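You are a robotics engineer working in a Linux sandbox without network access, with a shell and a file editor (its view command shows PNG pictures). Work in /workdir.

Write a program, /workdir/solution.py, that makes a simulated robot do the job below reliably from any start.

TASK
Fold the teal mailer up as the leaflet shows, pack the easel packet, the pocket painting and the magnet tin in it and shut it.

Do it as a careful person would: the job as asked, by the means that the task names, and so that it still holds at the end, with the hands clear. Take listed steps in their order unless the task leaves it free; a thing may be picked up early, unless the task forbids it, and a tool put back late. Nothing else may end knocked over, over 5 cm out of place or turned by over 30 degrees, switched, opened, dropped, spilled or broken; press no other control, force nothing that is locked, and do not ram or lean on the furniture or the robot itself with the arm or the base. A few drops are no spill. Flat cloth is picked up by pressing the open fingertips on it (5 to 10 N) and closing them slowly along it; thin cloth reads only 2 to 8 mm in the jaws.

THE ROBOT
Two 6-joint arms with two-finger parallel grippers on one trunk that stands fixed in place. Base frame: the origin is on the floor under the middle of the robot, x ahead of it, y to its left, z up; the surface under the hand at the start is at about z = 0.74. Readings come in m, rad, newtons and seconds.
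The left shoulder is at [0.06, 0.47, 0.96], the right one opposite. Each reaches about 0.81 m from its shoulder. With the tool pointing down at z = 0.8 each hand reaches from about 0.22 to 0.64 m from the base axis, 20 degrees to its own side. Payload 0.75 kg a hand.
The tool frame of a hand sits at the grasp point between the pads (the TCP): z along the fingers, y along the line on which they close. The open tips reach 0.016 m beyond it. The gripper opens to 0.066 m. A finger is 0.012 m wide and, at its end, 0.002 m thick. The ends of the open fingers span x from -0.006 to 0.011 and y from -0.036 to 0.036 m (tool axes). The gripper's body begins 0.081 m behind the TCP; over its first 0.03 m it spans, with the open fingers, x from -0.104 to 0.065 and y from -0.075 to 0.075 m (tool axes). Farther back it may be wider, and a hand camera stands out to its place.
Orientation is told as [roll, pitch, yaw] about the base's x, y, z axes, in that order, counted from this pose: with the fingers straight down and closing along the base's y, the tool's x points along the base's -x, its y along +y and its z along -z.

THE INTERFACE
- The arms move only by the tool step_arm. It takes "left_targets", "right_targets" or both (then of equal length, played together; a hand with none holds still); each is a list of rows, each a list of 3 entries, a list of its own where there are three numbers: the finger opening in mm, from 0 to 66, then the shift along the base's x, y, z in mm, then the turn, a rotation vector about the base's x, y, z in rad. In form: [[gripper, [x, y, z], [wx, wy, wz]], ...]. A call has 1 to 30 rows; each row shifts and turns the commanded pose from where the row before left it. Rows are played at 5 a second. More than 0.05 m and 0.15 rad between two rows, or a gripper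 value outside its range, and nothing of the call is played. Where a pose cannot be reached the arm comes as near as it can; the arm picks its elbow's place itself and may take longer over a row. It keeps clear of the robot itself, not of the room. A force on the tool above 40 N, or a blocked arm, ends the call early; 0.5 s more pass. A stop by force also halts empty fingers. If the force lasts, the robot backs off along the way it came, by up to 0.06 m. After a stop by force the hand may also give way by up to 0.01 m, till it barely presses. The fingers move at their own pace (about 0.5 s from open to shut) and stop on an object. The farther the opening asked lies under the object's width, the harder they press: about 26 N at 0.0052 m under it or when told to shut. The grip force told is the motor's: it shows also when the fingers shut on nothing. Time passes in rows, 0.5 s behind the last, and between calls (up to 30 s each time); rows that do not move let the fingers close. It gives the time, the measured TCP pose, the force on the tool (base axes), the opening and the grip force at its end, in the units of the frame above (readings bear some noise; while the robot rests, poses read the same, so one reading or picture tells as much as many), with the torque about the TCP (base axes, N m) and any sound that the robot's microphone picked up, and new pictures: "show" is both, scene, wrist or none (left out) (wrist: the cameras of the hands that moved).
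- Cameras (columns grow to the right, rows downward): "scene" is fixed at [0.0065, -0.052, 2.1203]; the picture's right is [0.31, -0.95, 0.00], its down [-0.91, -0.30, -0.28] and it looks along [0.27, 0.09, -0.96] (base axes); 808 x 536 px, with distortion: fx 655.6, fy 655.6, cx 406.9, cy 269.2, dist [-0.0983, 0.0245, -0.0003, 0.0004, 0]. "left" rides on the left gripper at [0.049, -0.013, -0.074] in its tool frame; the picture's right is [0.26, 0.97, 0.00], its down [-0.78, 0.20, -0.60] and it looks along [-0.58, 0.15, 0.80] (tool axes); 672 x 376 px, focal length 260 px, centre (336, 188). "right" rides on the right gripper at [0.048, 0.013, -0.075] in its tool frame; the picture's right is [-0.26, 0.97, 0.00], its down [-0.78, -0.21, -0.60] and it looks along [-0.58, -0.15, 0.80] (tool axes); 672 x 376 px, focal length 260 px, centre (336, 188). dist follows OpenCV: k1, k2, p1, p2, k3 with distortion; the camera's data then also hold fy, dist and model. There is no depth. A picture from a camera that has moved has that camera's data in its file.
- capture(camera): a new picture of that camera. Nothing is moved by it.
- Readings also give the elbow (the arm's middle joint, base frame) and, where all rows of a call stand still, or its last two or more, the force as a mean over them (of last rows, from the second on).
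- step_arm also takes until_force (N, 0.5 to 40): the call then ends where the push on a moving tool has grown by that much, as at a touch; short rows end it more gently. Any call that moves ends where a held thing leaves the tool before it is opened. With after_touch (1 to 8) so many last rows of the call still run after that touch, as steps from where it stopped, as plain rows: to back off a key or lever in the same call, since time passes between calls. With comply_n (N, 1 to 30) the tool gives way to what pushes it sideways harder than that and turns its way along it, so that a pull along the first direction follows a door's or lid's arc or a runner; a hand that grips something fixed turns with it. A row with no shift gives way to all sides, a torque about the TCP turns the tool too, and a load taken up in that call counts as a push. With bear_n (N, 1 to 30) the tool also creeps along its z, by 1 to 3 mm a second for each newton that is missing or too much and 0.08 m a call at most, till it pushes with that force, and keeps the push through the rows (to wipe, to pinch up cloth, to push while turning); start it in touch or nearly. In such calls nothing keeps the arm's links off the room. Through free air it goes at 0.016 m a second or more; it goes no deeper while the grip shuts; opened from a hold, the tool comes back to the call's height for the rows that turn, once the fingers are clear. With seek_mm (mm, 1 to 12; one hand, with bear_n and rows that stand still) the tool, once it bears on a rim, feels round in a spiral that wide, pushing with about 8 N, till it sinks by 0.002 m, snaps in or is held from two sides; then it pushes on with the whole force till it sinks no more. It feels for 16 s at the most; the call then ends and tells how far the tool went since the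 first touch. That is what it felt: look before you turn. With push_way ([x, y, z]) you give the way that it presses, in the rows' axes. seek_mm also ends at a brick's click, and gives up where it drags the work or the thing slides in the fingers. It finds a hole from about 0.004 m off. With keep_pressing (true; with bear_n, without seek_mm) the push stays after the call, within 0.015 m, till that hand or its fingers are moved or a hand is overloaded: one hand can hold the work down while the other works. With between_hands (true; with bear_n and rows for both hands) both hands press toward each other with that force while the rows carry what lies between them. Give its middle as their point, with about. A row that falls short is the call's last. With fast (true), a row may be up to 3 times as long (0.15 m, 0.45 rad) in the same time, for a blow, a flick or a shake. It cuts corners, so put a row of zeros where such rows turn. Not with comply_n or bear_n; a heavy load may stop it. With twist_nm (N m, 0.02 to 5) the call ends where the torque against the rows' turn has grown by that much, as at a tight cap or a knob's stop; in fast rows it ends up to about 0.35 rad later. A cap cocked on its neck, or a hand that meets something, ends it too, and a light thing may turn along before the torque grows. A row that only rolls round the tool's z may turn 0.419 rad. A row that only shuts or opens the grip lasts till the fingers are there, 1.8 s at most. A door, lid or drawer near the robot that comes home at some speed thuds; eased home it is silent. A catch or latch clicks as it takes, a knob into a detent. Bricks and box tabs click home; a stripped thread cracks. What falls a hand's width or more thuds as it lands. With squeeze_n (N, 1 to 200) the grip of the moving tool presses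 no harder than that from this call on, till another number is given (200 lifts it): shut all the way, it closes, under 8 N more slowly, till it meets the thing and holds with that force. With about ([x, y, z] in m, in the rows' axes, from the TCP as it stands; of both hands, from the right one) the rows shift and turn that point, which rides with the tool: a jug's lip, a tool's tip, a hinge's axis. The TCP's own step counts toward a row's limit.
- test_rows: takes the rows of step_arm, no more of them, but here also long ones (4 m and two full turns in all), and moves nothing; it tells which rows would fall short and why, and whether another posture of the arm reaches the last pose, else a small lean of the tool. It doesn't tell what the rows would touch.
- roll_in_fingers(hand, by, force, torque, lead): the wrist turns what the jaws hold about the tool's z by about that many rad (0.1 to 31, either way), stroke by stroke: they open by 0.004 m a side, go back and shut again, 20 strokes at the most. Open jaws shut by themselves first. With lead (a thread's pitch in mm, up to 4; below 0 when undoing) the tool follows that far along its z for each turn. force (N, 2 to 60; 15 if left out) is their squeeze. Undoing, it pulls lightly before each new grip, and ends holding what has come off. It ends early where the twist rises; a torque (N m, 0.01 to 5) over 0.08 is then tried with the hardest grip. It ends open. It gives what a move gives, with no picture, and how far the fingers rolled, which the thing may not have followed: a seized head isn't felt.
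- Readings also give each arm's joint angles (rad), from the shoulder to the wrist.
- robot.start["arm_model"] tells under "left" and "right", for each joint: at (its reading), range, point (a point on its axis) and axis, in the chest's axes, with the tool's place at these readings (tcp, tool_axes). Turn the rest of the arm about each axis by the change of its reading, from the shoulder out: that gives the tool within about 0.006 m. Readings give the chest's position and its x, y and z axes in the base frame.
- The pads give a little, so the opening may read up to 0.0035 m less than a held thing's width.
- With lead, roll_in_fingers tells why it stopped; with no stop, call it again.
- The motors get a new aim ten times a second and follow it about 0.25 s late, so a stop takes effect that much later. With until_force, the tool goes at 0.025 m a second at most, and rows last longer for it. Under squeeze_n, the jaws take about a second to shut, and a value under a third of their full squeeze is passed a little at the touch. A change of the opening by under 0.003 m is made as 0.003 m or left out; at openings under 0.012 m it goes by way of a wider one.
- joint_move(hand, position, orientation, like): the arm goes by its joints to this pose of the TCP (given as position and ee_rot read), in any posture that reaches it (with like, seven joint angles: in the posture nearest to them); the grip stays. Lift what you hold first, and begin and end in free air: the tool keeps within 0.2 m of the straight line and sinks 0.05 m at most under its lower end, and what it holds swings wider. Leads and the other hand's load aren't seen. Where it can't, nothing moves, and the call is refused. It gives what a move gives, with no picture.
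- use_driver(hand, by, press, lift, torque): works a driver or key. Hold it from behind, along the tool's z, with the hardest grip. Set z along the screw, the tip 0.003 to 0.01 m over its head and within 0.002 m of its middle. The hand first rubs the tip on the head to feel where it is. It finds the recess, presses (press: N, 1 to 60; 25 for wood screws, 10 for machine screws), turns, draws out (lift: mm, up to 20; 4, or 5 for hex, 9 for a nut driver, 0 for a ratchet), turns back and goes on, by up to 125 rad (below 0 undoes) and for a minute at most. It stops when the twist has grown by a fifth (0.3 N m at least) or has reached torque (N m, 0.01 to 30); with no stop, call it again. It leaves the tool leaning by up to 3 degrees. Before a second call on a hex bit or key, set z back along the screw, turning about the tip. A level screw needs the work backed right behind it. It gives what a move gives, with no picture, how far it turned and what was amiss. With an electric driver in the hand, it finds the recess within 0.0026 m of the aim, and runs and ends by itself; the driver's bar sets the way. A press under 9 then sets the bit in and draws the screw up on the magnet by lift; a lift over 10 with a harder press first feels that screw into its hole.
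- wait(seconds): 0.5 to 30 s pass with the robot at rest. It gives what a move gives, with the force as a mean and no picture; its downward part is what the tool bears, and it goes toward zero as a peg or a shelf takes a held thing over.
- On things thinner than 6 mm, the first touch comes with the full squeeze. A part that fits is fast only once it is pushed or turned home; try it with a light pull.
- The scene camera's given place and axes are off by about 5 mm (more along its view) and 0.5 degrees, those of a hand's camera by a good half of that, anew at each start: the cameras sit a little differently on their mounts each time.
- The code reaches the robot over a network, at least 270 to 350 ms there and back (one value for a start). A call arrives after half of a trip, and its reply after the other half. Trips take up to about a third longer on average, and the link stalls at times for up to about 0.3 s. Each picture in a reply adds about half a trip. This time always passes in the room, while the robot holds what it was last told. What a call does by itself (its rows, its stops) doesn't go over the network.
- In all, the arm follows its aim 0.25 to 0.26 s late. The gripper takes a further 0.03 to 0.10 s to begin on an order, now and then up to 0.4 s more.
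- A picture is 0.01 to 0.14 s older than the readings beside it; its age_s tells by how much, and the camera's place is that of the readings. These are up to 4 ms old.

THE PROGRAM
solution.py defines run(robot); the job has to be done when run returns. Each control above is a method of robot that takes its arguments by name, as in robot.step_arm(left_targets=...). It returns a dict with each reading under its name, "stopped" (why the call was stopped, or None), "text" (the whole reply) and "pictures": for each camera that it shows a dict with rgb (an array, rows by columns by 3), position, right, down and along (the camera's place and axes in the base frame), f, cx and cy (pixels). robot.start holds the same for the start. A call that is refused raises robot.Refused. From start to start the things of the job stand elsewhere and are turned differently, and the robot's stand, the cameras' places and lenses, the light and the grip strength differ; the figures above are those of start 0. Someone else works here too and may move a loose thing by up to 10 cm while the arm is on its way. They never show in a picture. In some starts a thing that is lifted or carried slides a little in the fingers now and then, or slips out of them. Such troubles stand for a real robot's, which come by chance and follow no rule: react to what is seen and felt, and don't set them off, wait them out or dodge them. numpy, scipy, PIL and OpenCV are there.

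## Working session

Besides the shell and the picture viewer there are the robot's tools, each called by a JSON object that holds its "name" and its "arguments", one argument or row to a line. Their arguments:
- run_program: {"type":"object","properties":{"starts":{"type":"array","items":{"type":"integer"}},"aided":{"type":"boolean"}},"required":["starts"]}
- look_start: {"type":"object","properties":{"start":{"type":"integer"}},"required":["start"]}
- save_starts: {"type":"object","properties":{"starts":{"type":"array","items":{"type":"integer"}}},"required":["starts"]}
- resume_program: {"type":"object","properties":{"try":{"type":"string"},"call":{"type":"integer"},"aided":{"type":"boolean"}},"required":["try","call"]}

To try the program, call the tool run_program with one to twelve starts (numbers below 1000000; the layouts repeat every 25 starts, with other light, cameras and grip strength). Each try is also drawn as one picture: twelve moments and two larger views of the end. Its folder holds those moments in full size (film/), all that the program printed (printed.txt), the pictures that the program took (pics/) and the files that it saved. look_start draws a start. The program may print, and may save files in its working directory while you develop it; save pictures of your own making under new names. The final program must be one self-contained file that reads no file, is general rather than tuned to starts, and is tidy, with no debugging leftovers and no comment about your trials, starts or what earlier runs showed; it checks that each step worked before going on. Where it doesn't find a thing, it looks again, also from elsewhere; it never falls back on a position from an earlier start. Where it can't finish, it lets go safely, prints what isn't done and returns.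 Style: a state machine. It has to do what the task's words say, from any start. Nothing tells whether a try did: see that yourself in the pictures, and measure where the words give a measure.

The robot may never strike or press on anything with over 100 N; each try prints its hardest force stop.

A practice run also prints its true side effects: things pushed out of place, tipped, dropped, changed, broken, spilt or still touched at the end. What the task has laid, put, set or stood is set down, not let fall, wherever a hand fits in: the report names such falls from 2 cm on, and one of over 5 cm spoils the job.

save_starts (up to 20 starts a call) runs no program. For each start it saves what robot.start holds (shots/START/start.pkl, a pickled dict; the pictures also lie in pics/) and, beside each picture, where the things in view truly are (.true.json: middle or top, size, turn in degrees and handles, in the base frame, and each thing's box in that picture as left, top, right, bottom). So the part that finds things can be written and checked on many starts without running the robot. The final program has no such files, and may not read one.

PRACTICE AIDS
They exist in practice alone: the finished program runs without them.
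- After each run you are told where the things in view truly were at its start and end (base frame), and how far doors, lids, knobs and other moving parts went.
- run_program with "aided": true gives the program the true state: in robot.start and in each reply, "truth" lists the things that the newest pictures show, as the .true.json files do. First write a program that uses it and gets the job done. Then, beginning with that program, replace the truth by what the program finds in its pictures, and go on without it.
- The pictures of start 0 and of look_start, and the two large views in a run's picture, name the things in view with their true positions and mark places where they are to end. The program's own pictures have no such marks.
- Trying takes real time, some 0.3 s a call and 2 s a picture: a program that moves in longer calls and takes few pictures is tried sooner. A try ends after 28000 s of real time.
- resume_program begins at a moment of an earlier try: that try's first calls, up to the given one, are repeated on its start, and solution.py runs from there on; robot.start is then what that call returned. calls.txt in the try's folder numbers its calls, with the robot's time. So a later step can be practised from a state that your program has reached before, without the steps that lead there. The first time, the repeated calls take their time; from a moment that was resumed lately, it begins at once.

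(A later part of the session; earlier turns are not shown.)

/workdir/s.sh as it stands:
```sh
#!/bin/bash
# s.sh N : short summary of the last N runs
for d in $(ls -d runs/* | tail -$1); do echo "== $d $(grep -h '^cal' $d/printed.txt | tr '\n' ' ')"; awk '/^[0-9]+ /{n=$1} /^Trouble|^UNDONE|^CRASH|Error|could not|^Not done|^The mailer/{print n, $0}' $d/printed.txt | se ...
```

{"name": "run_program", "arguments": {
  "starts": [1,33,12,20,3,16,10,24],
  "aided": true
}}

```text
start 1: the program ran to its end; ended at 519 s after 191 calls; force stops 0; side effects: order box is still touched; picture: runs/051_start1/film.png
truly, at the start (base frame, m): teal mailer middle [0.382, 0.135, 0.75], turned -91.0 degrees; easel packet middle [0.504, -0.222, 0.757], turned 175.0 degrees; teal mailer inside top [0.386, 0.135, 0.752], turned -91.0 degrees; pocket painting middle [0.497, 0.423, 0.757], turned -146.0 degrees; magnet tin middle [0.398, 0.412, 0.757], turned -54.0 degrees; teal mailer right front ear middle [0.293, 0.027, 0.75], turned to -0.0 degrees (shut 90.0, open 0.0); teal mailer right outer wall middle [0.38, 0.012, 0.75], turned to 0.0 degrees (shut 90.0, open 0.0); teal mailer right wall top middle [0.38, -0.026, 0.75], turned to -0.0 degrees (shut 90.0, open 0.0); teal mailer front wall middle [0.293, 0.136, 0.75], turned to 0.0 degrees (shut 90.0, open 0.0); teal mailer right inner wall middle [0.379, -0.063, 0.75], turned to -0.0 degrees (shut 90.0, open 0.0); teal mailer left inner wall middle [0.384, 0.333, 0.75], turned to -0.0 degrees (shut 90.0, open 0.0); teal mailer left wall top middle [0.384, 0.296, 0.75], turned to -0.0 degrees (shut 90.0, open 0.0); teal mailer right back ear middle [0.467, 0.025, 0.75], turned to 0.0 degrees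 (shut 90.0, open 0.0); teal mailer left outer wall middle [0.383, 0.258, 0.75], turned to 0.0 degrees (shut 90.0, open 0.0); packing board middle [0.462, 0.134, 0.744], turned -91.0 degrees; teal mailer back wall middle [0.47, 0.134, 0.75], turned to -0.0 degrees (shut 90.0, open 0.0)
truly, at the end (base frame, m): teal mailer middle [0.42, 0.001, 0.75], turned -87.0 degrees; easel packet middle [0.534, -0.224, 0.757], turned 176.0 degrees; teal mailer inside top [0.424, 0.001, 0.752], turned -87.0 degrees; pocket painting middle [0.498, 0.423, 0.757], turned -146.0 degrees; magnet tin middle [0.398, 0.411, 0.757], turned -54.0 degrees; teal mailer left back ear middle [0.484, 0.09, 0.789], turned to 89.2 degrees (shut 90.0, open 0.0); teal mailer left outer wall middle [0.413, 0.124, 0.751], turned to 0.0 degrees (shut 90.0, open 0.0); teal mailer back wall middle [0.503, 0.005, 0.77], turned to 33.5 degrees (shut 90.0, open 0.0); teal mailer front wall middle [0.332, -0.004, 0.75], turned to 0.0 degrees (shut 90.0, open 0.0); teal mailer right front ear middle [0.339, -0.113, 0.75], turned to 0.0 degrees (shut 90.0, open 0.0); packing board middle [0.462, 0.134, 0.744], turned -91.0 degrees; teal mailer left front ear middle [0.327, 0.105, 0.75], turned to 0.0 degrees (shut 90.0, open 0.0); teal mailer left wall top middle [0.411, 0.161, 0.751], turned to -0.0 degrees (shut 90.0, open 0.0); teal mailer right back ear middle [0.493, -0.08, 0.789], turned to 89.9 degrees (shut 90.0, open 0.0); teal mailer right outer wall middle [0.427, -0.122, 0.751], turned to 0.1 degrees (shut 90.0, open 0.0); teal mailer left inner wall middle [0.409, 0.199, 0.751], turned to -0.0 degrees (shut 90.0, open 0.0)
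truly, parts that move: teal mailer right front ear turns from 90 (shut) to 0 (open) degrees: -0 at the start, -0 to -0 on the way, 0 at the end; teal mailer right outer wall turns from 90 (shut) to 0 (open) degrees: 0 at the start, 0 to 0.1 on the way, 0.1 at the end; teal mailer right wall top turns from 90 (shut) to 0 (open) degrees: -0 at the start, -0 to -0 on the way, -0 at the end; teal mailer front wall turns from 90 (shut) to 0 (open) degrees: 0 at the start, 0 to 0 on the way, 0 at the end; teal mailer right inner wall turns from 90 (shut) to 0 (open) degrees: -0 at the start, -0 to -0 on the way, 0 at the end; teal mailer left inner wall turns from 90 (shut) to 0 (open) degrees: -0 at the start, -0 to -0 on the way, -0 at the end; teal mailer left wall top turns from 90 (shut) to 0 (open) degrees: -0 at the start, -0 to -0 on the way, -0 at the end; teal mailer right back ear turns from 90 (shut) to 0 (open) degrees: 0 at the start, 0 to 155.8 on the way, 89.9 at the end
                                                                                                                                                                                                                                                                                                                                                                                                                                                                                                                                                                                                                                                                                                                                                                                                                                                                                                                                                                                                                                                                                                                                                                                                                                                                                                                                                                                                                                                           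                                                                                                                                                                                                                                                                                                                                                                                                                                                                                                                                                                                                                                                                                                                                                                                                                                                                                                                                                                                                                                                                                                                                       .

start 33: the program ran to its end; ended at 567 s after 197 calls; force stops 0; side effects: order box is still touched; picture: runs/051_start33/film.png
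truly, at the start (base frame, m): teal mailer middle [0.273, 0.005, 0.75], turned -90.0 degrees; easel packet middle [0.348, -0.351, 0.757], turned -173.0 degrees; teal mailer inside top [0.277, 0.005, 0.752], turned -90.0 degrees; pocket painting middle [0.345, 0.352, 0.757], turned -26.0 degrees; magnet tin middle [0.501, 0.315, 0.757], turned 59.0 degrees; teal mailer right back ear middle [0.36, -0.104, 0.75], turned to 0.0 degrees (shut 90.0, open 0.0); teal mailer right outer wall middle [0.273, -0.118, 0.75], turned to 0.0 degrees (shut 90.0, open 0.0); teal mailer right wall top middle [0.272, -0.155, 0.75], turned to -0.0 degrees (shut 90.0, open 0.0); teal mailer left inner wall middle [0.273, 0.204, 0.75], turned to -0.0 degrees (shut 90.0, open 0.0); teal mailer right inner wall middle [0.272, -0.193, 0.75], turned to -0.0 degrees (shut 90.0, open 0.0); teal mailer right lid wing middle [0.448, -0.097, 0.75], turned to 0.0 degrees (shut 90.0, open 0.0); teal mailer back wall middle [0.361, 0.005, 0.75], turned to -0.0 degrees (shut 90.0, open 0.0); teal mailer left wall top middle [0.273, 0.166, 0.75], turned to -0.0 degrees (shut 90.0, open 0.0); packing board middle [0.353, 0.005, 0.744], turned -90.0 degrees; teal mailer left back ear middle [0.36, 0.114, 0.75], turned to 0.0 degrees (shut 90.0, open 0.0); teal mailer right front ear middle [0.185, -0.103, 0.75], turned to -0.0 degrees (shut 90.0, open 0.0)
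truly, at the end (base frame, m): teal mailer middle [0.408, 0.0, 0.75], turned -88.0 degrees; easel packet middle [0.349, -0.351, 0.757], turned -173.0 degrees; teal mailer inside top [0.412, 0.0, 0.752], turned -88.0 degrees; pocket painting middle [0.345, 0.352, 0.757], turned -26.0 degrees; magnet tin middle [0.502, 0.314, 0.757], turned 59.0 degrees; packing board middle [0.354, 0.005, 0.744], turned -90.0 degrees; teal mailer left back ear middle [0.472, 0.087, 0.789], turned to 90.2 degrees (shut 90.0, open 0.0); teal mailer back wall middle [0.491, 0.003, 0.77], turned to 34.1 degrees (shut 90.0, open 0.0); teal mailer left outer wall middle [0.403, 0.123, 0.751], turned to 0.0 degrees (shut 90.0, open 0.0); teal mailer front wall middle [0.32, -0.004, 0.75], turned to 0.0 degrees (shut 90.0, open 0.0); teal mailer right front ear middle [0.325, -0.112, 0.751], turned to 0.0 degrees (shut 90.0, open 0.0); teal mailer left front ear middle [0.317, 0.105, 0.751], turned to 0.1 degrees (shut 90.0, open 0.0); teal mailer left wall top middle [0.401, 0.161, 0.751], turned to 0.0 degrees (shut 90.0, open 0.0); teal mailer right back ear middle [0.479, -0.082, 0.789], turned to 89.5 degrees (shut 90.0, open 0.0); teal mailer right outer wall middle [0.413, -0.123, 0.751], turned to 0.0 degrees (shut 90.0, open 0.0); teal mailer left inner wall middle [0.4, 0.198, 0.751], turned to -0.0 degrees (shut 90.0, open 0.0)
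truly, parts that move: teal mailer right back ear turns from 90 (shut) to 0 (open) degrees: 0 at the start, 0 to 155.3 on the way, 89.5 at the end; teal mailer right outer wall turns from 90 (shut) to 0 (open) degrees: 0 at the start, 0 to 0.1 on the way, 0 at the end; teal mailer right wall top turns from 90 (shut) to 0 (open) degrees: -0 at the start, -0 to -0 on the way, -0 at the end; teal mailer left inner wall turns from 90 (shut) to 0 (open) degrees: -0 at the start, -0 to -0 on the way, -0 at the end; teal mailer right inner wall turns from 90 (shut) to 0 (open) degrees: -0 at the start, -0 to -0 on the way, -0 at the end; teal mailer right lid wing turns from 90 (shut) to 0 (open) degrees: 0 at the start, 0 to 0 on the way, 0 at the end; teal mailer back wall turns from 90 (shut) to 0 (open) degrees: -0 at the start, -0.1 to 77.4 on the way, 34.1 at the end; teal mailer left wall top turns from 90 (shut) to 0 (open) degrees: -0 at the start, -0 to -0 on the way, 0 at the end
                                                                                                                                                                                                                                                                                                                                                                                                                                                                                                                                                                                                                                                                                                                                                                                                                                                                                                                                                                                                                                                                                                                                                                                                                                                                                                                                                                                                                                                        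                                                                                                                                                                                                                                                                                                                                                                                                                                                                                                                                                                                                                                                                                                                                                                                                                                                                                                                                                                                                                                                                                                                                          .

start 12: the program ran to its end; ended at 785 s after 267 calls; force stops 0; side effects: none; picture: runs/051_start12/film.png
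truly, at the start (base frame, m): teal mailer middle [0.336, -0.09, 0.75], turned -89.0 degrees; easel packet middle [0.495, -0.293, 0.757], turned 173.0 degrees; teal mailer inside top [0.34, -0.089, 0.752], turned -89.0 degrees; pocket painting middle [0.376, 0.207, 0.757], turned 61.0 degrees; magnet tin middle [0.503, 0.089, 0.757], turned -89.0 degrees; teal mailer left inner wall middle [0.334, 0.109, 0.75], turned to -0.0 degrees (shut 90.0, open 0.0); teal mailer left wall top middle [0.334, 0.071, 0.75], turned to -0.0 degrees (shut 90.0, open 0.0); teal mailer left front ear middle [0.248, 0.018, 0.75], turned to -0.0 degrees (shut 90.0, open 0.0); teal mailer left outer wall middle [0.335, 0.033, 0.75], turned to 0.0 degrees (shut 90.0, open 0.0); teal mailer right wall top middle [0.338, -0.25, 0.75], turned to -0.0 degrees (shut 90.0, open 0.0); teal mailer right outer wall middle [0.338, -0.213, 0.75], turned to 0.0 degrees (shut 90.0, open 0.0); teal mailer right inner wall middle [0.339, -0.288, 0.75], turned to -0.0 degrees (shut 90.0, open 0.0); teal mailer right back ear middle [0.425, -0.197, 0.75], turned to 0.0 degrees (shut 90.0, open 0.0); teal mailer right front ear middle [0.251, -0.2, 0.75], turned to -0.0 degrees (shut 90.0, open 0.0); teal mailer left back ear middle [0.422, 0.02, 0.75], turned to 0.0 degrees (shut 90.0, open 0.0); teal mailer front wall middle [0.248, -0.091, 0.75], turned to 0.0 degrees (shut 90.0, open 0.0)
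truly, at the end (base frame, m): teal mailer middle [0.341, -0.012, 0.75], turned -97.0 degrees; easel packet middle [0.519, -0.298, 0.757], turned 173.0 degrees; teal mailer inside top [0.345, -0.012, 0.752], turned -97.0 degrees; pocket painting middle [0.517, 0.214, 0.757], turned 61.0 degrees; magnet tin middle [0.274, 0.285, 0.757], turned -88.0 degrees; teal mailer right back ear middle [0.401, -0.105, 0.787], turned to 89.2 degrees (shut 90.0, open 0.0); teal mailer right lid wing middle [0.488, -0.132, 0.809], turned to 0.0 degrees (shut 90.0, open 0.0); teal mailer right outer wall middle [0.326, -0.134, 0.75], turned to 0.0 degrees (shut 90.0, open 0.0); teal mailer right wall top middle [0.322, -0.172, 0.75], turned to 0.0 degrees (shut 90.0, open 0.0); packing board middle [0.417, -0.09, 0.744], turned -89.0 degrees; teal mailer right inner wall middle [0.317, -0.209, 0.75], turned to -0.0 degrees (shut 90.0, open 0.0); teal mailer left front ear middle [0.267, 0.106, 0.751], turned to 0.2 degrees (shut 90.0, open 0.0); teal mailer left wall top middle [0.359, 0.148, 0.751], turned to -0.0 degrees (shut 90.0, open 0.0); teal mailer left outer wall middle [0.355, 0.11, 0.751], turned to 0.0 degrees (shut 90.0, open 0.0); teal mailer left inner wall middle [0.364, 0.185, 0.751], turned to -0.0 degrees (shut 90.0, open 0.0); teal mailer back wall middle [0.424, -0.022, 0.767], turned to 28.9 degrees (shut 90.0, open 0.0)
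truly, parts that move: teal mailer left inner wall turns from 90 (shut) to 0 (open) degrees: -0 at the start, -0 to -0 on the way, -0 at the end; teal mailer left wall top turns from 90 (shut) to 0 (open) degrees: -0 at the start, -0 to -0 on the way, -0 at the end; teal mailer left front ear turns from 90 (shut) to 0 (open) degrees: -0 at the start, -0 to 0.2 on the way, 0.2 at the end; teal mailer left outer wall turns from 90 (shut) to 0 (open) degrees: 0 at the start, 0 to 0.2 on the way, 0 at the end; teal mailer right wall top turns from 90 (shut) to 0 (open) degrees: -0 at the start, -0 to -0 on the way, 0 at the end; teal mailer right outer wall turns from 90 (shut) to 0 (open) degrees: 0 at the start, 0 to 0 on the way, 0 at the end; teal mailer right inner wall turns from 90 (shut) to 0 (open) degrees: -0 at the start, -0 to -0 on the way, -0 at the end; teal mailer right back ear turns from 90 (shut) to 0 (open) degrees: 0 at the start, 0 to 157.7 on the way, 89.2 at the end
                                                                                                                                                                                                                                                                                                                                                                                                                                                                                                                                                                                                                                                                                                                                                                                                                                                                                                                                                                                                                                                                                                                                                                                                                                                                                                                                                                                                                                                      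                                                                                                                                                                                                                                                                                                                                                                                                                                                                                                                                                                                                                                                                                                                                                                                                                                                                                                                                                                                                                                                                                                                                            .

start 20: the program ran to its end; ended at 1290 s after 476 calls; force stops 0; side effects: none; picture: runs/051_start20/film.png
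truly, at the start (base frame, m): teal mailer middle [0.278, -0.093, 0.75], turned -91.0 degrees; easel packet middle [0.43, -0.305, 0.757], turned -86.0 degrees; teal mailer inside top [0.282, -0.093, 0.752], turned -91.0 degrees; pocket painting middle [0.436, 0.213, 0.757], turned -9.0 degrees; magnet tin middle [0.5, 0.12, 0.757], turned -119.0 degrees; teal mailer left inner wall middle [0.282, 0.105, 0.75], turned to -0.0 degrees (shut 90.0, open 0.0); teal mailer left wall top middle [0.282, 0.068, 0.75], turned to -0.0 degrees (shut 90.0, open 0.0); teal mailer left outer wall middle [0.281, 0.03, 0.75], turned to 0.0 degrees (shut 90.0, open 0.0); teal mailer left back ear middle [0.367, 0.014, 0.75], turned to 0.0 degrees (shut 90.0, open 0.0); teal mailer back wall middle [0.367, -0.095, 0.75], turned to -0.0 degrees (shut 90.0, open 0.0); teal mailer right back ear middle [0.363, -0.203, 0.75], turned to 0.0 degrees (shut 90.0, open 0.0); teal mailer right outer wall middle [0.275, -0.216, 0.75], turned to 0.0 degrees (shut 90.0, open 0.0); packing board middle [0.358, -0.094, 0.744], turned -91.0 degrees; teal mailer left lid wing middle [0.455, 0.006, 0.75], turned to 0.0 degrees (shut 90.0, open 0.0); teal mailer left front ear middle [0.193, 0.018, 0.75], turned to -0.0 degrees (shut 90.0, open 0.0); teal mailer right wall top middle [0.275, -0.253, 0.75], turned to -0.0 degrees (shut 90.0, open 0.0)
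truly, at the end (base frame, m): teal mailer left wall top middle [0.364, 0.075, 0.82], turned to 87.6 degrees (shut 90.0, open 0.0); teal mailer right wall top middle [0.38, -0.095, 0.82], turned to 88.2 degrees (shut 90.0, open 0.0); teal mailer left outer wall middle [0.364, 0.078, 0.785], turned to 89.6 degrees (shut 90.0, open 0.0); teal mailer left lid wing middle [0.367, 0.067, 0.792], turned to 89.2 degrees (shut 90.0, open 0.0); teal mailer left inner wall middle [0.365, 0.071, 0.786], turned to 91.8 degrees (shut 90.0, open 0.0); teal mailer right lid wing middle [0.381, -0.087, 0.792], turned to 89.2 degrees (shut 90.0, open 0.0); teal mailer right outer wall middle [0.381, -0.098, 0.785], turned to 89.6 degrees (shut 90.0, open 0.0); teal mailer right inner wall middle [0.38, -0.091, 0.786], turned to 91.2 degrees (shut 90.0, open 0.0); teal mailer lid middle [0.373, -0.01, 0.817], turned to 91.5 degrees (shut 90.0, open 0.0); packing board middle [0.36, -0.096, 0.744], turned -91.0 degrees; teal mailer front wall middle [0.318, -0.015, 0.785], turned to 89.3 degrees (shut 90.0, open 0.0); teal mailer tuck flap middle [0.321, -0.015, 0.784], turned to 88.2 degrees (shut 90.0, open 0.0); teal mailer back wall middle [0.425, -0.005, 0.785], turned to 91.1 degrees (shut 90.0, open 0.0); mailer leaflet middle [0.726, -0.063, 0.873], turned -96.0 degrees
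truly, parts that move: teal mailer left inner wall turns from 90 (shut) to 0 (open) degrees: -0 at the start, -0 to 104.5 on the way, 91.8 at the end; teal mailer left wall top turns from 90 (shut) to 0 (open) degrees: -0 at the start, -0.4 to 98.7 on the way, 87.6 at the end; teal mailer left outer wall turns from 90 (shut) to 0 (open) degrees: 0 at the start, 0 to 90.4 on the way, 89.6 at the end; teal mailer left back ear turns from 90 (shut) to 0 (open) degrees: 0 at the start, 0 to 154.1 on the way, 89.5 at the end; teal mailer back wall turns from 90 (shut) to 0 (open) degrees: -0 at the start, -0.2 to 91.1 on the way, 91.1 at the end; teal mailer right back ear turns from 90 (shut) to 0 (open) degrees: 0 at the start, 0 to 159 on the way, 89.5 at the end; teal mailer right outer wall turns from 90 (shut) to 0 (open) degrees: 0 at the start, 0 to 90.6 on the way, 89.6 at the end; teal mailer left lid wing turns from 90 (shut) to 0 (open) degrees: 0 at the start, 0 to 145.5 on the way, 89.2 at the end
                                                                                                                                                                                                                                                                                                                                                                                                                                                                                                                                                                                                                                                                                                                                                                                                                                                                                                                                                                                                                                                                                                                                                                                                                                                                                                                                                                                                                                 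                                                                                                                                                                                                                                                                                                                                                                                                                                                                                                                                                                                                                                                                                                                                                                                                                                                                                                                                                                                                                                                                                                                                                                 .

start 3: the program ran to its end; ended at 554 s after 205 calls; force stops 0; side effects: order box is still touched; picture: runs/051_start3/film.png
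truly, at the start (base frame, m): teal mailer middle [0.328, 0.042, 0.75], turned -89.0 degrees; easel packet middle [0.493, -0.237, 0.757], turned 29.0 degrees; teal mailer inside top [0.332, 0.042, 0.752], turned -89.0 degrees; pocket painting middle [0.434, 0.395, 0.757], turned -113.0 degrees; magnet tin middle [0.43, 0.292, 0.757], turned 68.0 degrees; teal mailer right outer wall middle [0.329, -0.081, 0.75], turned to 0.0 degrees (shut 90.0, open 0.0); teal mailer right wall top middle [0.329, -0.119, 0.75], turned to -0.0 degrees (shut 90.0, open 0.0); teal mailer right back ear middle [0.416, -0.066, 0.75], turned to 0.0 degrees (shut 90.0, open 0.0); teal mailer right inner wall middle [0.33, -0.156, 0.75], turned to -0.0 degrees (shut 90.0, open 0.0); teal mailer left inner wall middle [0.326, 0.24, 0.75], turned to -0.0 degrees (shut 90.0, open 0.0); teal mailer right front ear middle [0.242, -0.068, 0.75], turned to -0.0 degrees (shut 90.0, open 0.0); teal mailer left wall top middle [0.326, 0.203, 0.75], turned to -0.0 degrees (shut 90.0, open 0.0); teal mailer left back ear middle [0.414, 0.151, 0.75], turned to 0.0 degrees (shut 90.0, open 0.0); teal mailer back wall middle [0.416, 0.042, 0.75], turned to -0.0 degrees (shut 90.0, open 0.0); teal mailer left outer wall middle [0.327, 0.165, 0.75], turned to 0.0 degrees (shut 90.0, open 0.0); packing board middle [0.408, 0.042, 0.744], turned -89.0 degrees
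truly, at the end (base frame, m): teal mailer middle [0.407, 0.006, 0.75], turned -87.0 degrees; easel packet middle [0.517, -0.246, 0.757], turned 29.0 degrees; teal mailer inside top [0.411, 0.007, 0.752], turned -87.0 degrees; pocket painting middle [0.436, 0.393, 0.757], turned -113.0 degrees; magnet tin middle [0.485, 0.294, 0.757], turned 67.0 degrees; packing board middle [0.409, 0.041, 0.744], turned -89.0 degrees; teal mailer left back ear middle [0.472, 0.095, 0.789], turned to 89.3 degrees (shut 90.0, open 0.0); teal mailer back wall middle [0.49, 0.01, 0.77], turned to 33.3 degrees (shut 90.0, open 0.0); teal mailer left outer wall middle [0.401, 0.129, 0.751], turned to 0.0 degrees (shut 90.0, open 0.0); teal mailer front wall middle [0.319, 0.002, 0.75], turned to 0.0 degrees (shut 90.0, open 0.0); teal mailer left front ear middle [0.315, 0.111, 0.75], turned to 0.0 degrees (shut 90.0, open 0.0); teal mailer left wall top middle [0.4, 0.167, 0.751], turned to 0.0 degrees (shut 90.0, open 0.0); teal mailer right front ear middle [0.325, -0.106, 0.75], turned to 0.0 degrees (shut 90.0, open 0.0); teal mailer right back ear middle [0.48, -0.075, 0.789], turned to 89.7 degrees (shut 90.0, open 0.0); teal mailer right outer wall middle [0.413, -0.116, 0.751], turned to 0.0 degrees (shut 90.0, open 0.0); teal mailer left inner wall middle [0.398, 0.204, 0.751], turned to -0.0 degrees (shut 90.0, open 0.0)
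truly, parts that move: teal mailer right outer wall turns from 90 (shut) to 0 (open) degrees: 0 at the start, 0 to 0 on the way, 0 at the end; teal mailer right wall top turns from 90 (shut) to 0 (open) degrees: -0 at the start, -0 to -0 on the way, -0 at the end; teal mailer right back ear turns from 90 (shut) to 0 (open) degrees: 0 at the start, 0 to 155.6 on the way, 89.7 at the end; teal mailer right inner wall turns from 90 (shut) to 0 (open) degrees: -0 at the start, -0 to -0 on the way, -0 at the end; teal mailer left inner wall turns from 90 (shut) to 0 (open) degrees: -0 at the start, -0 to -0 on the way, -0 at the end; teal mailer right front ear turns from 90 (shut) to 0 (open) degrees: -0 at the start, -0 to -0 on the way, 0 at the end; teal mailer left wall top turns from 90 (shut) to 0 (open) degrees: -0 at the start, -0 to -0 on the way, 0 at the end; teal mailer left back ear turns from 90 (shut) to 0 (open) degrees: 0 at the start, 0 to 155.3 on the way, 89.3 at the end
                                                                                                                                                                                                                                                                                                                                                                                                                                                                                                                                                                                                                                                                                                                                                                                                                                                                                                                                                                                                                                                                                                                                                                                                                                                                                                                                                                                                                                                     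                                                                                                                                                                                                                                                                                                                                                                                                                                                                                                                                                                                                                                                                                                                                                                                                                                                                                                                                                                                                                                                                                                                                             .

start 16: the program ran to its end; ended at 727 s after 261 calls; force stops 0; side effects: order box is still touched; picture: runs/051_start16/film.png
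truly, at the start (base frame, m): teal mailer middle [0.329, 0.125, 0.75], turned -90.0 degrees; easel packet middle [0.388, -0.221, 0.757], turned 141.0 degrees; teal mailer inside top [0.333, 0.125, 0.752], turned -90.0 degrees; pocket painting middle [0.5, 0.474, 0.757], turned -174.0 degrees; magnet tin middle [0.516, 0.315, 0.757], turned -138.0 degrees; teal mailer right outer wall middle [0.329, 0.001, 0.75], turned to 0.0 degrees (shut 90.0, open 0.0); teal mailer right wall top middle [0.329, -0.036, 0.75], turned to -0.0 degrees (shut 90.0, open 0.0); teal mailer right back ear middle [0.416, 0.016, 0.75], turned to 0.0 degrees (shut 90.0, open 0.0); teal mailer right inner wall middle [0.329, -0.074, 0.75], turned to -0.0 degrees (shut 90.0, open 0.0); teal mailer right front ear middle [0.242, 0.016, 0.75], turned to -0.0 degrees (shut 90.0, open 0.0); teal mailer back wall middle [0.417, 0.125, 0.75], turned to -0.0 degrees (shut 90.0, open 0.0); packing board middle [0.409, 0.125, 0.744], turned -90.0 degrees; teal mailer right lid wing middle [0.504, 0.022, 0.75], turned to 0.0 degrees (shut 90.0, open 0.0); teal mailer front wall middle [0.241, 0.124, 0.75], turned to 0.0 degrees (shut 90.0, open 0.0); teal mailer left wall top middle [0.329, 0.285, 0.75], turned to -0.0 degrees (shut 90.0, open 0.0); teal mailer left inner wall middle [0.329, 0.323, 0.75], turned to -0.0 degrees (shut 90.0, open 0.0)
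truly, at the end (base frame, m): teal mailer middle [0.407, -0.006, 0.75], turned -84.0 degrees; easel packet middle [0.531, -0.235, 0.757], turned -179.0 degrees; teal mailer inside top [0.411, -0.005, 0.752], turned -84.0 degrees; pocket painting middle [0.501, 0.473, 0.757], turned -174.0 degrees; magnet tin middle [0.517, 0.314, 0.757], turned -138.0 degrees; teal mailer left back ear middle [0.463, 0.086, 0.79], turned to 87.9 degrees (shut 90.0, open 0.0); teal mailer left outer wall middle [0.394, 0.117, 0.751], turned to 0.0 degrees (shut 90.0, open 0.0); packing board middle [0.41, 0.124, 0.744], turned -90.0 degrees; teal mailer back wall middle [0.488, 0.003, 0.772], turned to 38.9 degrees (shut 90.0, open 0.0); teal mailer front wall middle [0.32, -0.015, 0.751], turned to 1.3 degrees (shut 90.0, open 0.0); teal mailer right front ear middle [0.332, -0.123, 0.751], turned to 0.2 degrees (shut 90.0, open 0.0); teal mailer left front ear middle [0.309, 0.093, 0.751], turned to 0.1 degrees (shut 90.0, open 0.0); teal mailer left wall top middle [0.39, 0.154, 0.751], turned to -0.0 degrees (shut 90.0, open 0.0); teal mailer right back ear middle [0.48, -0.084, 0.79], turned to 89.4 degrees (shut 90.0, open 0.0); teal mailer left inner wall middle [0.387, 0.191, 0.751], turned to -0.0 degrees (shut 90.0, open 0.0); teal mailer lid middle [0.555, 0.01, 0.827], turned to -0.1 degrees (shut 90.0, open 0.0)
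truly, parts that move: teal mailer right outer wall turns from 90 (shut) to 0 (open) degrees: 0 at the start, 0 to 0.2 on the way, 0 at the end; teal mailer right wall top turns from 90 (shut) to 0 (open) degrees: -0 at the start, -0 to -0 on the way, -0 at the end; teal mailer right back ear turns from 90 (shut) to 0 (open) degrees: 0 at the start, 0 to 155.4 on the way, 89.4 at the end; teal mailer right inner wall turns from 90 (shut) to 0 (open) degrees: -0 at the start, -0 to -0 on the way, 0 at the end; teal mailer right front ear turns from 90 (shut) to 0 (open) degrees: -0 at the start, -0 to 0.2 on the way, 0.2 at the end; teal mailer back wall turns from 90 (shut) to 0 (open) degrees: -0 at the start, -0 to 82.9 on the way, 38.9 at the end; teal mailer right lid wing turns from 90 (shut) to 0 (open) degrees: 0 at the start, 0 to 0 on the way, 0 at the end; teal mailer front wall turns from 90 (shut) to 0 (open) degrees: 0 at the start, 0 to 1.3 on the way, 1.3 at the end
                                                                                                                                                                                                                                                                                                                                                                                                                                                                                                                                                                                                                                                                                                                                                                                                                                                                                                                                                                                                                                                                                                                                                                                                                                                                                                                                                                                                                                                           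                                                                                                                                                                                                                                                                                                                                                                                                                                                                                                                                                                                                                                                                                                                                                                                                                                                                                                                                                                                                                                                                                                                                       .

start 10: the program ran to its end; ended at 564 s after 197 calls; force stops 0; side effects: order box is still touched; picture: runs/051_start10/film.png
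truly, at the start (base frame, m): teal mailer middle [0.287, -0.002, 0.75], turned -89.0 degrees; easel packet middle [0.396, -0.345, 0.757], turned -47.0 degrees; teal mailer inside top [0.291, -0.001, 0.752], turned -89.0 degrees; pocket painting middle [0.358, 0.333, 0.757], turned 109.0 degrees; magnet tin middle [0.464, 0.336, 0.757], turned -164.0 degrees; teal mailer right outer wall middle [0.289, -0.125, 0.75], turned to 0.0 degrees (shut 90.0, open 0.0); teal mailer right back ear middle [0.376, -0.109, 0.75], turned to 0.0 degrees (shut 90.0, open 0.0); teal mailer right wall top middle [0.289, -0.162, 0.75], turned to -0.0 degrees (shut 90.0, open 0.0); teal mailer right inner wall middle [0.29, -0.2, 0.75], turned to -0.0 degrees (shut 90.0, open 0.0); teal mailer back wall middle [0.376, -0.001, 0.75], turned to -0.0 degrees (shut 90.0, open 0.0); teal mailer right front ear middle [0.202, -0.111, 0.75], turned to -0.0 degrees (shut 90.0, open 0.0); teal mailer right lid wing middle [0.464, -0.102, 0.75], turned to 0.0 degrees (shut 90.0, open 0.0); packing board middle [0.367, -0.001, 0.744], turned -89.0 degrees; teal mailer left inner wall middle [0.285, 0.197, 0.75], turned to -0.0 degrees (shut 90.0, open 0.0); teal mailer left wall top middle [0.286, 0.159, 0.75], turned to -0.0 degrees (shut 90.0, open 0.0); teal mailer front wall middle [0.199, -0.002, 0.75], turned to 0.0 degrees (shut 90.0, open 0.0)
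truly, at the end (base frame, m): teal mailer middle [0.414, 0.003, 0.75], turned -84.0 degrees; easel packet middle [0.397, -0.346, 0.757], turned -47.0 degrees; teal mailer inside top [0.418, 0.004, 0.752], turned -84.0 degrees; pocket painting middle [0.359, 0.333, 0.757], turned 109.0 degrees; magnet tin middle [0.465, 0.336, 0.757], turned -164.0 degrees; packing board middle [0.368, -0.001, 0.744], turned -89.0 degrees; teal mailer left back ear middle [0.471, 0.095, 0.789], turned to 89.7 degrees (shut 90.0, open 0.0); teal mailer left outer wall middle [0.4, 0.126, 0.751], turned to 0.0 degrees (shut 90.0, open 0.0); teal mailer back wall middle [0.496, 0.012, 0.771], turned to 35.5 degrees (shut 90.0, open 0.0); teal mailer front wall middle [0.326, -0.006, 0.751], turned to 0.8 degrees (shut 90.0, open 0.0); teal mailer right front ear middle [0.34, -0.115, 0.751], turned to 0.0 degrees (shut 90.0, open 0.0); teal mailer left front ear middle [0.315, 0.102, 0.751], turned to 0.0 degrees (shut 90.0, open 0.0); teal mailer left wall top middle [0.396, 0.163, 0.751], turned to -0.0 degrees (shut 90.0, open 0.0); teal mailer right back ear middle [0.49, -0.074, 0.789], turned to 90.2 degrees (shut 90.0, open 0.0); teal mailer left inner wall middle [0.392, 0.2, 0.751], turned to -0.0 degrees (shut 90.0, open 0.0); teal mailer right outer wall middle [0.428, -0.119, 0.75], turned to 0.0 degrees (shut 90.0, open 0.0)
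truly, parts that move: teal mailer right outer wall turns from 90 (shut) to 0 (open) degrees: 0 at the start, 0 to 0 on the way, 0 at the end; teal mailer right back ear turns from 90 (shut) to 0 (open) degrees: 0 at the start, 0 to 159.4 on the way, 90.2 at the end; teal mailer right wall top turns from 90 (shut) to 0 (open) degrees: -0 at the start, -0 to -0 on the way, 0 at the end; teal mailer right inner wall turns from 90 (shut) to 0 (open) degrees: -0 at the start, -0 to -0 on the way, 0 at the end; teal mailer back wall turns from 90 (shut) to 0 (open) degrees: -0 at the start, -0 to 78.2 on the way, 35.5 at the end; teal mailer right front ear turns from 90 (shut) to 0 (open) degrees: -0 at the start, -0 to -0 on the way, 0 at the end; teal mailer right lid wing turns from 90 (shut) to 0 (open) degrees: 0 at the start, 0 to 0 on the way, 0 at the end; teal mailer left inner wall turns from 90 (shut) to 0 (open) degrees: -0 at the start, -0 to -0 on the way, -0 at the end
                                                                                                                                                                                                                                                                                                                                                                                                                                                                                                                                                                                                                                                                                                                                                                                                                                                                                                                                                                                                                                                                                                                                                                                                                                                                                                                                                                                                                                                            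                                                                                                                                                                                                                                                                                                                                                                                                                                                                                                                                                                                                                                                                                                                                                                                                                                                                                                                                                                                                                                                                                                                                      .

start 24: the program ran to its end; ended at 526 s after 189 calls; force stops 0; side effects: order box is still touched; picture: runs/051_start24/film.png
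truly, at the start (base frame, m): teal mailer middle [0.328, 0.115, 0.75], turned -89.0 degrees; easel packet middle [0.486, -0.139, 0.757], turned 136.0 degrees; teal mailer inside top [0.332, 0.115, 0.752], turned -89.0 degrees; pocket painting middle [0.539, 0.453, 0.757], turned -149.0 degrees; magnet tin middle [0.389, 0.446, 0.757], turned 73.0 degrees; teal mailer right outer wall middle [0.33, -0.008, 0.75], turned to 0.0 degrees (shut 90.0, open 0.0); teal mailer right wall top middle [0.331, -0.046, 0.75], turned to -0.0 degrees (shut 90.0, open 0.0); teal mailer right inner wall middle [0.331, -0.083, 0.75], turned to -0.0 degrees (shut 90.0, open 0.0); teal mailer right back ear middle [0.417, 0.008, 0.75], turned to 0.0 degrees (shut 90.0, open 0.0); teal mailer right front ear middle [0.243, 0.005, 0.75], turned to -0.0 degrees (shut 90.0, open 0.0); teal mailer back wall middle [0.417, 0.117, 0.75], turned to -0.0 degrees (shut 90.0, open 0.0); packing board middle [0.408, 0.116, 0.744], turned -89.0 degrees; teal mailer right lid wing middle [0.505, 0.015, 0.75], turned to 0.0 degrees (shut 90.0, open 0.0); teal mailer front wall middle [0.24, 0.113, 0.75], turned to 0.0 degrees (shut 90.0, open 0.0); teal mailer lid middle [0.504, 0.118, 0.75], turned to -0.0 degrees (shut 90.0, open 0.0); teal mailer left inner wall middle [0.325, 0.313, 0.75], turned to -0.0 degrees (shut 90.0, open 0.0)
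truly, at the end (base frame, m): teal mailer middle [0.418, 0.002, 0.75], turned -87.0 degrees; easel packet middle [0.542, -0.233, 0.757], turned -180.0 degrees; teal mailer inside top [0.422, 0.002, 0.752], turned -87.0 degrees; pocket painting middle [0.54, 0.452, 0.757], turned -149.0 degrees; magnet tin middle [0.39, 0.446, 0.757], turned 73.0 degrees; packing board middle [0.408, 0.116, 0.744], turned -89.0 degrees; teal mailer left back ear middle [0.478, 0.09, 0.79], turned to 89.8 degrees (shut 90.0, open 0.0); teal mailer left outer wall middle [0.411, 0.124, 0.751], turned to 0.0 degrees (shut 90.0, open 0.0); teal mailer back wall middle [0.499, 0.006, 0.772], turned to 38.6 degrees (shut 90.0, open 0.0); teal mailer front wall middle [0.33, -0.004, 0.75], turned to 0.0 degrees (shut 90.0, open 0.0); teal mailer right front ear middle [0.338, -0.112, 0.751], turned to 0.1 degrees (shut 90.0, open 0.0); teal mailer left front ear middle [0.325, 0.105, 0.751], turned to 0.0 degrees (shut 90.0, open 0.0); teal mailer left wall top middle [0.409, 0.162, 0.751], turned to -0.0 degrees (shut 90.0, open 0.0); teal mailer right back ear middle [0.488, -0.079, 0.79], turned to 90.0 degrees (shut 90.0, open 0.0); teal mailer left inner wall middle [0.407, 0.199, 0.751], turned to -0.0 degrees (shut 90.0, open 0.0); teal mailer lid middle [0.567, 0.01, 0.826], turned to -0.1 degrees (shut 90.0, open 0.0)
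truly, parts that move: teal mailer right outer wall turns from 90 (shut) to 0 (open) degrees: 0 at the start, 0 to 0 on the way, 0 at the end; teal mailer right wall top turns from 90 (shut) to 0 (open) degrees: -0 at the start, -0 to -0 on the way, -0 at the end; teal mailer right inner wall turns from 90 (shut) to 0 (open) degrees: -0 at the start, -0 to -0 on the way, 0 at the end; teal mailer right back ear turns from 90 (shut) to 0 (open) degrees: 0 at the start, 0 to 156.1 on the way, 90 at the end; teal mailer right front ear turns from 90 (shut) to 0 (open) degrees: -0 at the start, -0 to 0.1 on the way, 0.1 at the end; teal mailer back wall turns from 90 (shut) to 0 (open) degrees: -0 at the start, -0 to 80.5 on the way, 38.6 at the end; teal mailer right lid wing turns from 90 (shut) to 0 (open) degrees: 0 at the start, 0 to 0 on the way, 0 at the end; teal mailer front wall turns from 90 (shut) to 0 (open) degrees: 0 at the start, 0 to 0.1 on the way, 0 at the end
                                                                                                                                                                                                                                                                                                                                                                                                                                                                                                                                                                                                                                                                                                                                                                                                                                                                                                                                                                                                                                                                                                                                                                                                                                                                                                                                                                                                                                                                 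                                                                                                                                                                                                                                                                                                                                                                                                                                                                                                                                                                                                                                                                                                                                                                                                                                                                                                                                                                                                                                                                                                                                 .
```

```bash
cd /workdir; ./s.sh 8 110; for s in 3 12; do echo == $s; awk '/^-- raise_back_wall/{p=1} /^-- raise_front_wall|^Trouble/{if(p)exit} p' runs/051_start$s/printed.txt | grep -v "checkpoint" | sed 's/  */ /g' | grep "raise_back\| B=\|see\|hold " | head -32 | cut -c1-110; done
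```

```text
== runs/051_start1 cal 12 miss 1.7 (374,138) 
147  'raise the front wall': the front wall did not lift.
169  'raise the front wall': the front wall did not lift.
191  'raise the front wall': the front wall did not lift.
191 UNDONE ['raise the front wall', 'fold the front ears', 'raise the right side wall', 'roll the right side w
== runs/051_start10 cal 12 miss 1.5 (292,-2) 
146  'raise the front wall': the front wall did not lift.
172  'raise the front wall': the front wall did not lift.
197  'raise the front wall': the front wall did not lift.
197 UNDONE ['raise the front wall', 'fold the front ears', 'raise the right side wall', 'roll the right side w
== runs/051_start12 cal 12 miss 1.9 (337,-93) 
152  'raise the back wall': the back wall does not stay up.
210  'raise the back wall': the back wall does not stay up.
267  'raise the back wall': the back wall does not stay up.
267 UNDONE ['raise the back wall', 'raise the front wall', 'fold the front ears', 'raise the right side wall',
== runs/051_start16 cal 12 miss 3.4 (338,126) 
131  'raise the back wall': the back wall does not stay up.
206  'raise the front wall': the front wall did not lift.
238  'raise the front wall': the front wall did not lift.
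261  'raise the front wall': the front wall did not lift.
261 UNDONE ['raise the front wall', 'fold the front ears', 'raise the right side wall', 'roll the right side w
== runs/051_start20 cal 11 miss 1.8 (276,-90) 
164  'raise the front wall': the front wall did not lift.
452  'shut the lid': the lid does not stay shut.
464  'shut the lid': the lid does not stay shut.
476  'shut the lid': the lid does not stay shut.
476 UNDONE ['shut the lid']
== runs/051_start24 cal 12 miss 1.7 (321,116) 
133  'raise the front wall': the front wall did not lift.
167  'raise the front wall': the front wall did not lift.
189  'raise the front wall': the front wall did not lift.
189 UNDONE ['raise the front wall', 'fold the front ears', 'raise the right side wall', 'roll the right side w
== runs/051_start3 cal 10 miss 4.7 (329,36) 
157  'raise the front wall': the front wall did not lift.
179  'raise the front wall': the front wall did not lift.
205  'raise the front wall': the front wall did not rise.
205 UNDONE ['raise the front wall', 'fold the front ears', 'raise the right side wall', 'roll the right side w
== runs/051_start33 cal 12 miss 1.6 (274,5) 
146  'raise the front wall': the front wall did not lift.
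172  'raise the front wall': the front wall did not lift.
197  'raise the front wall': the front wall did not lift.
197 UNDONE ['raise the front wall', 'fold the front ears', 'raise the right side wall', 'roll the right side w
== 3
-- raise_back_wall
 see (351,0)y1 LFE=-3[0] 
93 hold l(-28,58,18) e(0,3,-5) F(1,-1,2) g39.7 | M(348,5)y1 
 see (352,-1)y1 B=-0 LFE=-3[0] 
98 raise_back r(44,-86,38) e(6,-1,3) F(4,3,4) g1.9 | M(349,3)y1 RBe=90 B=52 
100 r(61,-86,39) e(-1,-1,0) F(-5,-6,4) g1.9 | M(349,3)y1 B=27 
101 r(61,-85,38) e(-1,0,0) F(-4,-3,1) g50.5 | M(349,3)y1 B=24 
 see (351,-2)y0 B=24 Lid=-0 LFE=-3[0] 
 see (351,-2)y1 LFE=-4[0] 
 see (352,-2)y1 LFE=-4[0] 
108 hold l(-29,59,18) e(-1,4,-5) F(-1,0,2) g40.0 | M(349,3)y1 
 see (352,-4)y1 B=23 LFE=-4[0] 
113 raise_back r(28,-85,29) e(6,0,8) F(3,1,8) g1.9 | M(350,1)y1 B=78 
115 r(51,-86,39) e(4,-1,2) F(-3,-4,3) g1.9 | M(350,1)y1 B=37 
 see (352,-4)y0 B=37 Lid=0 LFE=-4[0] 
 see (352,-4)y1 LFE=-4[0] 
 see (353,-4)y1 LFE=-4[0] 
123 hold l(-29,57,19) e(-1,2,-4) F(1,-1,2) g39.7 | M(350,1)y1 
 see (353,-4)y1 B=37 LFE=-4[0] 
128 raise_back r(29,-86,29) e(6,-1,8) F(3,0,9) g1.9 | M(350,0)y1 B=76 
130 r(53,-88,38) e(6,-3,1) F(-1,-4,0) g1.9 | M(350,0)y0 B=33 
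 see (353,-5)y-0 B=34 Lid=-1 LFE=-4[0] 
 see (351,-7)y0 LFE=-4[0] 
== 12
-- raise_back_wall
 see (347,1)y-0 LFE=-3[0] 
109 hold l(-29,56,20) e(-1,1,-3) F(0,0,1) g40.0 | M(345,4)y0 
 see (347,1)y-1 B=-1 LFE=-3[0] 
114 raise_back r(47,-86,39) e(7,-1,3) F(5,3,3) g1.9 | M(345,4)y0 B=51 
116 r(62,-86,38) e(0,-1,0) F(-4,-7,4) g1.9 | M(345,3)y0 B=26 
117 r(62,-86,36) e(0,-1,-2) F(-3,-4,2) g50.5 | M(345,3)y0 B=24 
 see (346,1)y-1 B=24 Lid=0 LFE=-3[0] 
 see (347,0)y-0 LFE=-3[0] 
 see (347,0)y-0 LFE=-4[0] 
124 hold l(-30,58,20) e(-2,3,-3) F(0,-1,3) g39.8 | M(345,3)y0 
 see (348,-1)y-1 B=23 LFE=-4[0] 
129 raise_back r(31,-86,28) e(8,-1,7) F(3,2,8) g1.9 | M(346,2)y0 B=76 
131 r(51,-88,36) e(4,-3,-2) F(-2,-3,-1) g1.9 | M(345,1)y-1 B=36 
 see (347,-2)y-2 B=36 Lid=1 LFE=-4[0] 
 see (347,-2)y-1 LFE=-4[0] 
 see (347,-2)y-1 LFE=-4[0] 
139 hold l(-28,56,23) e(0,1,0) F(0,-1,2) g40.0 | M(346,1)y-1 
 see (347,-3)y-1 B=35 LFE=-4[0] 
144 raise_back r(32,-86,29) e(10,-1,8) F(5,3,7) g1.9 | M(346,0)y-1 B=72 
146 r(54,-88,36) e(7,-3,-1) F(-2,-4,0) g1.9 | M(344,-1)y-2 B=30 
 see (346,-5)y-2 B=29 Lid=0 LFE=-4[0] 
 see (346,-5)y-2 LFE=-4[0] 
```

```bash
cd /workdir && for r in 051_start33 051_start24 050_start22 050_start8; do echo == $r; awk '/ lift_front/{p=1} / raise_front |^Trouble/{if(p)exit} p' runs/$r/printed.txt | sed 's/  */ /g' | cut -c1-110; done
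```

```text
== 051_start33
138 lift_front r(-66,-153,135) e(-1,2,0) F(-3,-3,0) g65.8 | M(402,1)y0 
 see (403,1)y0 LFE=-4[0] RFE=-3[0] 
139 r(-120,-69,71) e(0,1,1) F(-2,-4,0) g29.9 | M(402,1)y0 
140 r(-119,-43,18) e(-2,-1,-1) F(0,-1,1) g29.9 | M(402,1)y0 
141 r(-118,-43,5) e(-2,-1,1) F(-3,-5,11) g29.9 | M(402,1)y0 
142 r(-107,-40,5) e(2,2,1) F(-11,-3,2) g31.0 | M(402,1)y0 
143 r(-69,-53,46) e(18,-11,-3) F(-4,-4,1) g29.9 | M(404,1)y1 
144 | M(404,1)y1 
145 r(-113,-41,53) e(-3,1,1) F(3,6,-2) g29.9 | M(404,1)y1 
146 r(-127,-59,71) e(-2,1,1) F(3,5,-1) g65.8 | M(404,1)y1 
 see (406,0)y1 F=3 LFE=-4[0] 
== 051_start24
125 lift_front r(-67,-154,133) e(-2,1,-2) F(-3,-3,0) g66.1 | M(411,0)y0 
 see (405,1)y0 LFE=-4[0] RFE=-3[0] 
126 r(-120,-70,69) e(0,0,-1) F(-2,-5,0) g30.1 | M(411,0)y0 
127 r(-116,-44,18) e(1,-2,-1) F(0,1,2) g30.1 | M(411,0)y0 
128 r(-116,-44,4) e(0,-2,0) F(-2,-3,8) g29.7 | M(411,0)y0 
129 r(-107,-42,5) e(1,0,1) F(-12,-5,1) g31.5 | M(411,0)y0 
130 r(-68,-53,43) e(20,-11,-6) F(-4,-4,1) g30.1 | M(413,0)y1 
131 | M(413,0)y1 
132 r(-111,-42,51) e(-1,0,-2) F(3,6,-2) g30.1 | M(413,0)y1 
133 r(-125,-60,70) e(0,0,0) F(2,4,-1) g66.1 | M(413,0)y1 
 see (407,1)y1 F=3[0] LFE=-4[0] 
== 050_start22
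108 lift_front r(-69,-149,135) e(1,1,0) F(-4,-4,0) g65.5 | M(400,6)y1 
 see (403,2)y0 
109 r(-119,-70,69) e(1,0,-1) F(-2,-5,0) g29.5 | M(400,6)y1 
110 r(-116,-44,15) e(1,-2,-4) F(0,1,1) g29.5 | M(400,6)y1 
111 r(-116,-44,5) e(1,-2,1) F(-1,-4,12) g29.5 | M(400,6)y1 
112 r(-107,-40,5) e(1,2,1) F(-12,-5,5) g30.9 | M(400,6)y1 
113 r(-89,-45,41) e(-1,-3,-7) F(-10,-6,2) g30.5 | M(404,5)y3 F=37 
114 | M(404,5)y3 
115 r(-111,-42,49) e(-1,0,-3) F(2,6,-2) g29.5 | M(404,5)y3 F=15 
116 r(-124,-60,69) e(1,0,-1) F(2,5,-1) g65.5 | M(404,5)y3 
 see (405,1)y2 F=15 
== 050_start8
107 lift_front r(-71,-149,139) e(-1,1,4) F(-3,-3,0) g65.7 | M(401,0)y1 
 see (403,1)y1 
108 r(-120,-71,70) e(0,-1,0) F(-2,-5,0) g29.7 | M(401,0)y1 
109 r(-117,-45,18) e(-1,-3,-1) F(1,0,2) g29.7 | M(401,0)y1 
110 r(-117,-45,5) e(-1,-3,1) F(-1,-6,10) g29.4 | M(401,0)y1 
111 r(-107,-42,5) e(1,0,1) F(-14,-7,5) g31.3 | M(401,0)y1 
112 r(-89,-45,43) e(-1,-3,-6) F(-10,-5,1) g30.6 | M(404,0)y2 F=38 
113 | M(404,0)y2 
114 r(-112,-40,52) e(-2,2,0) F(3,6,-1) g29.7 | M(404,0)y2 F=16 
115 r(-125,-59,69) e(0,1,-1) F(4,5,-2) g65.7 | M(404,0)y2 
 see (407,1)y2 F=16 
```

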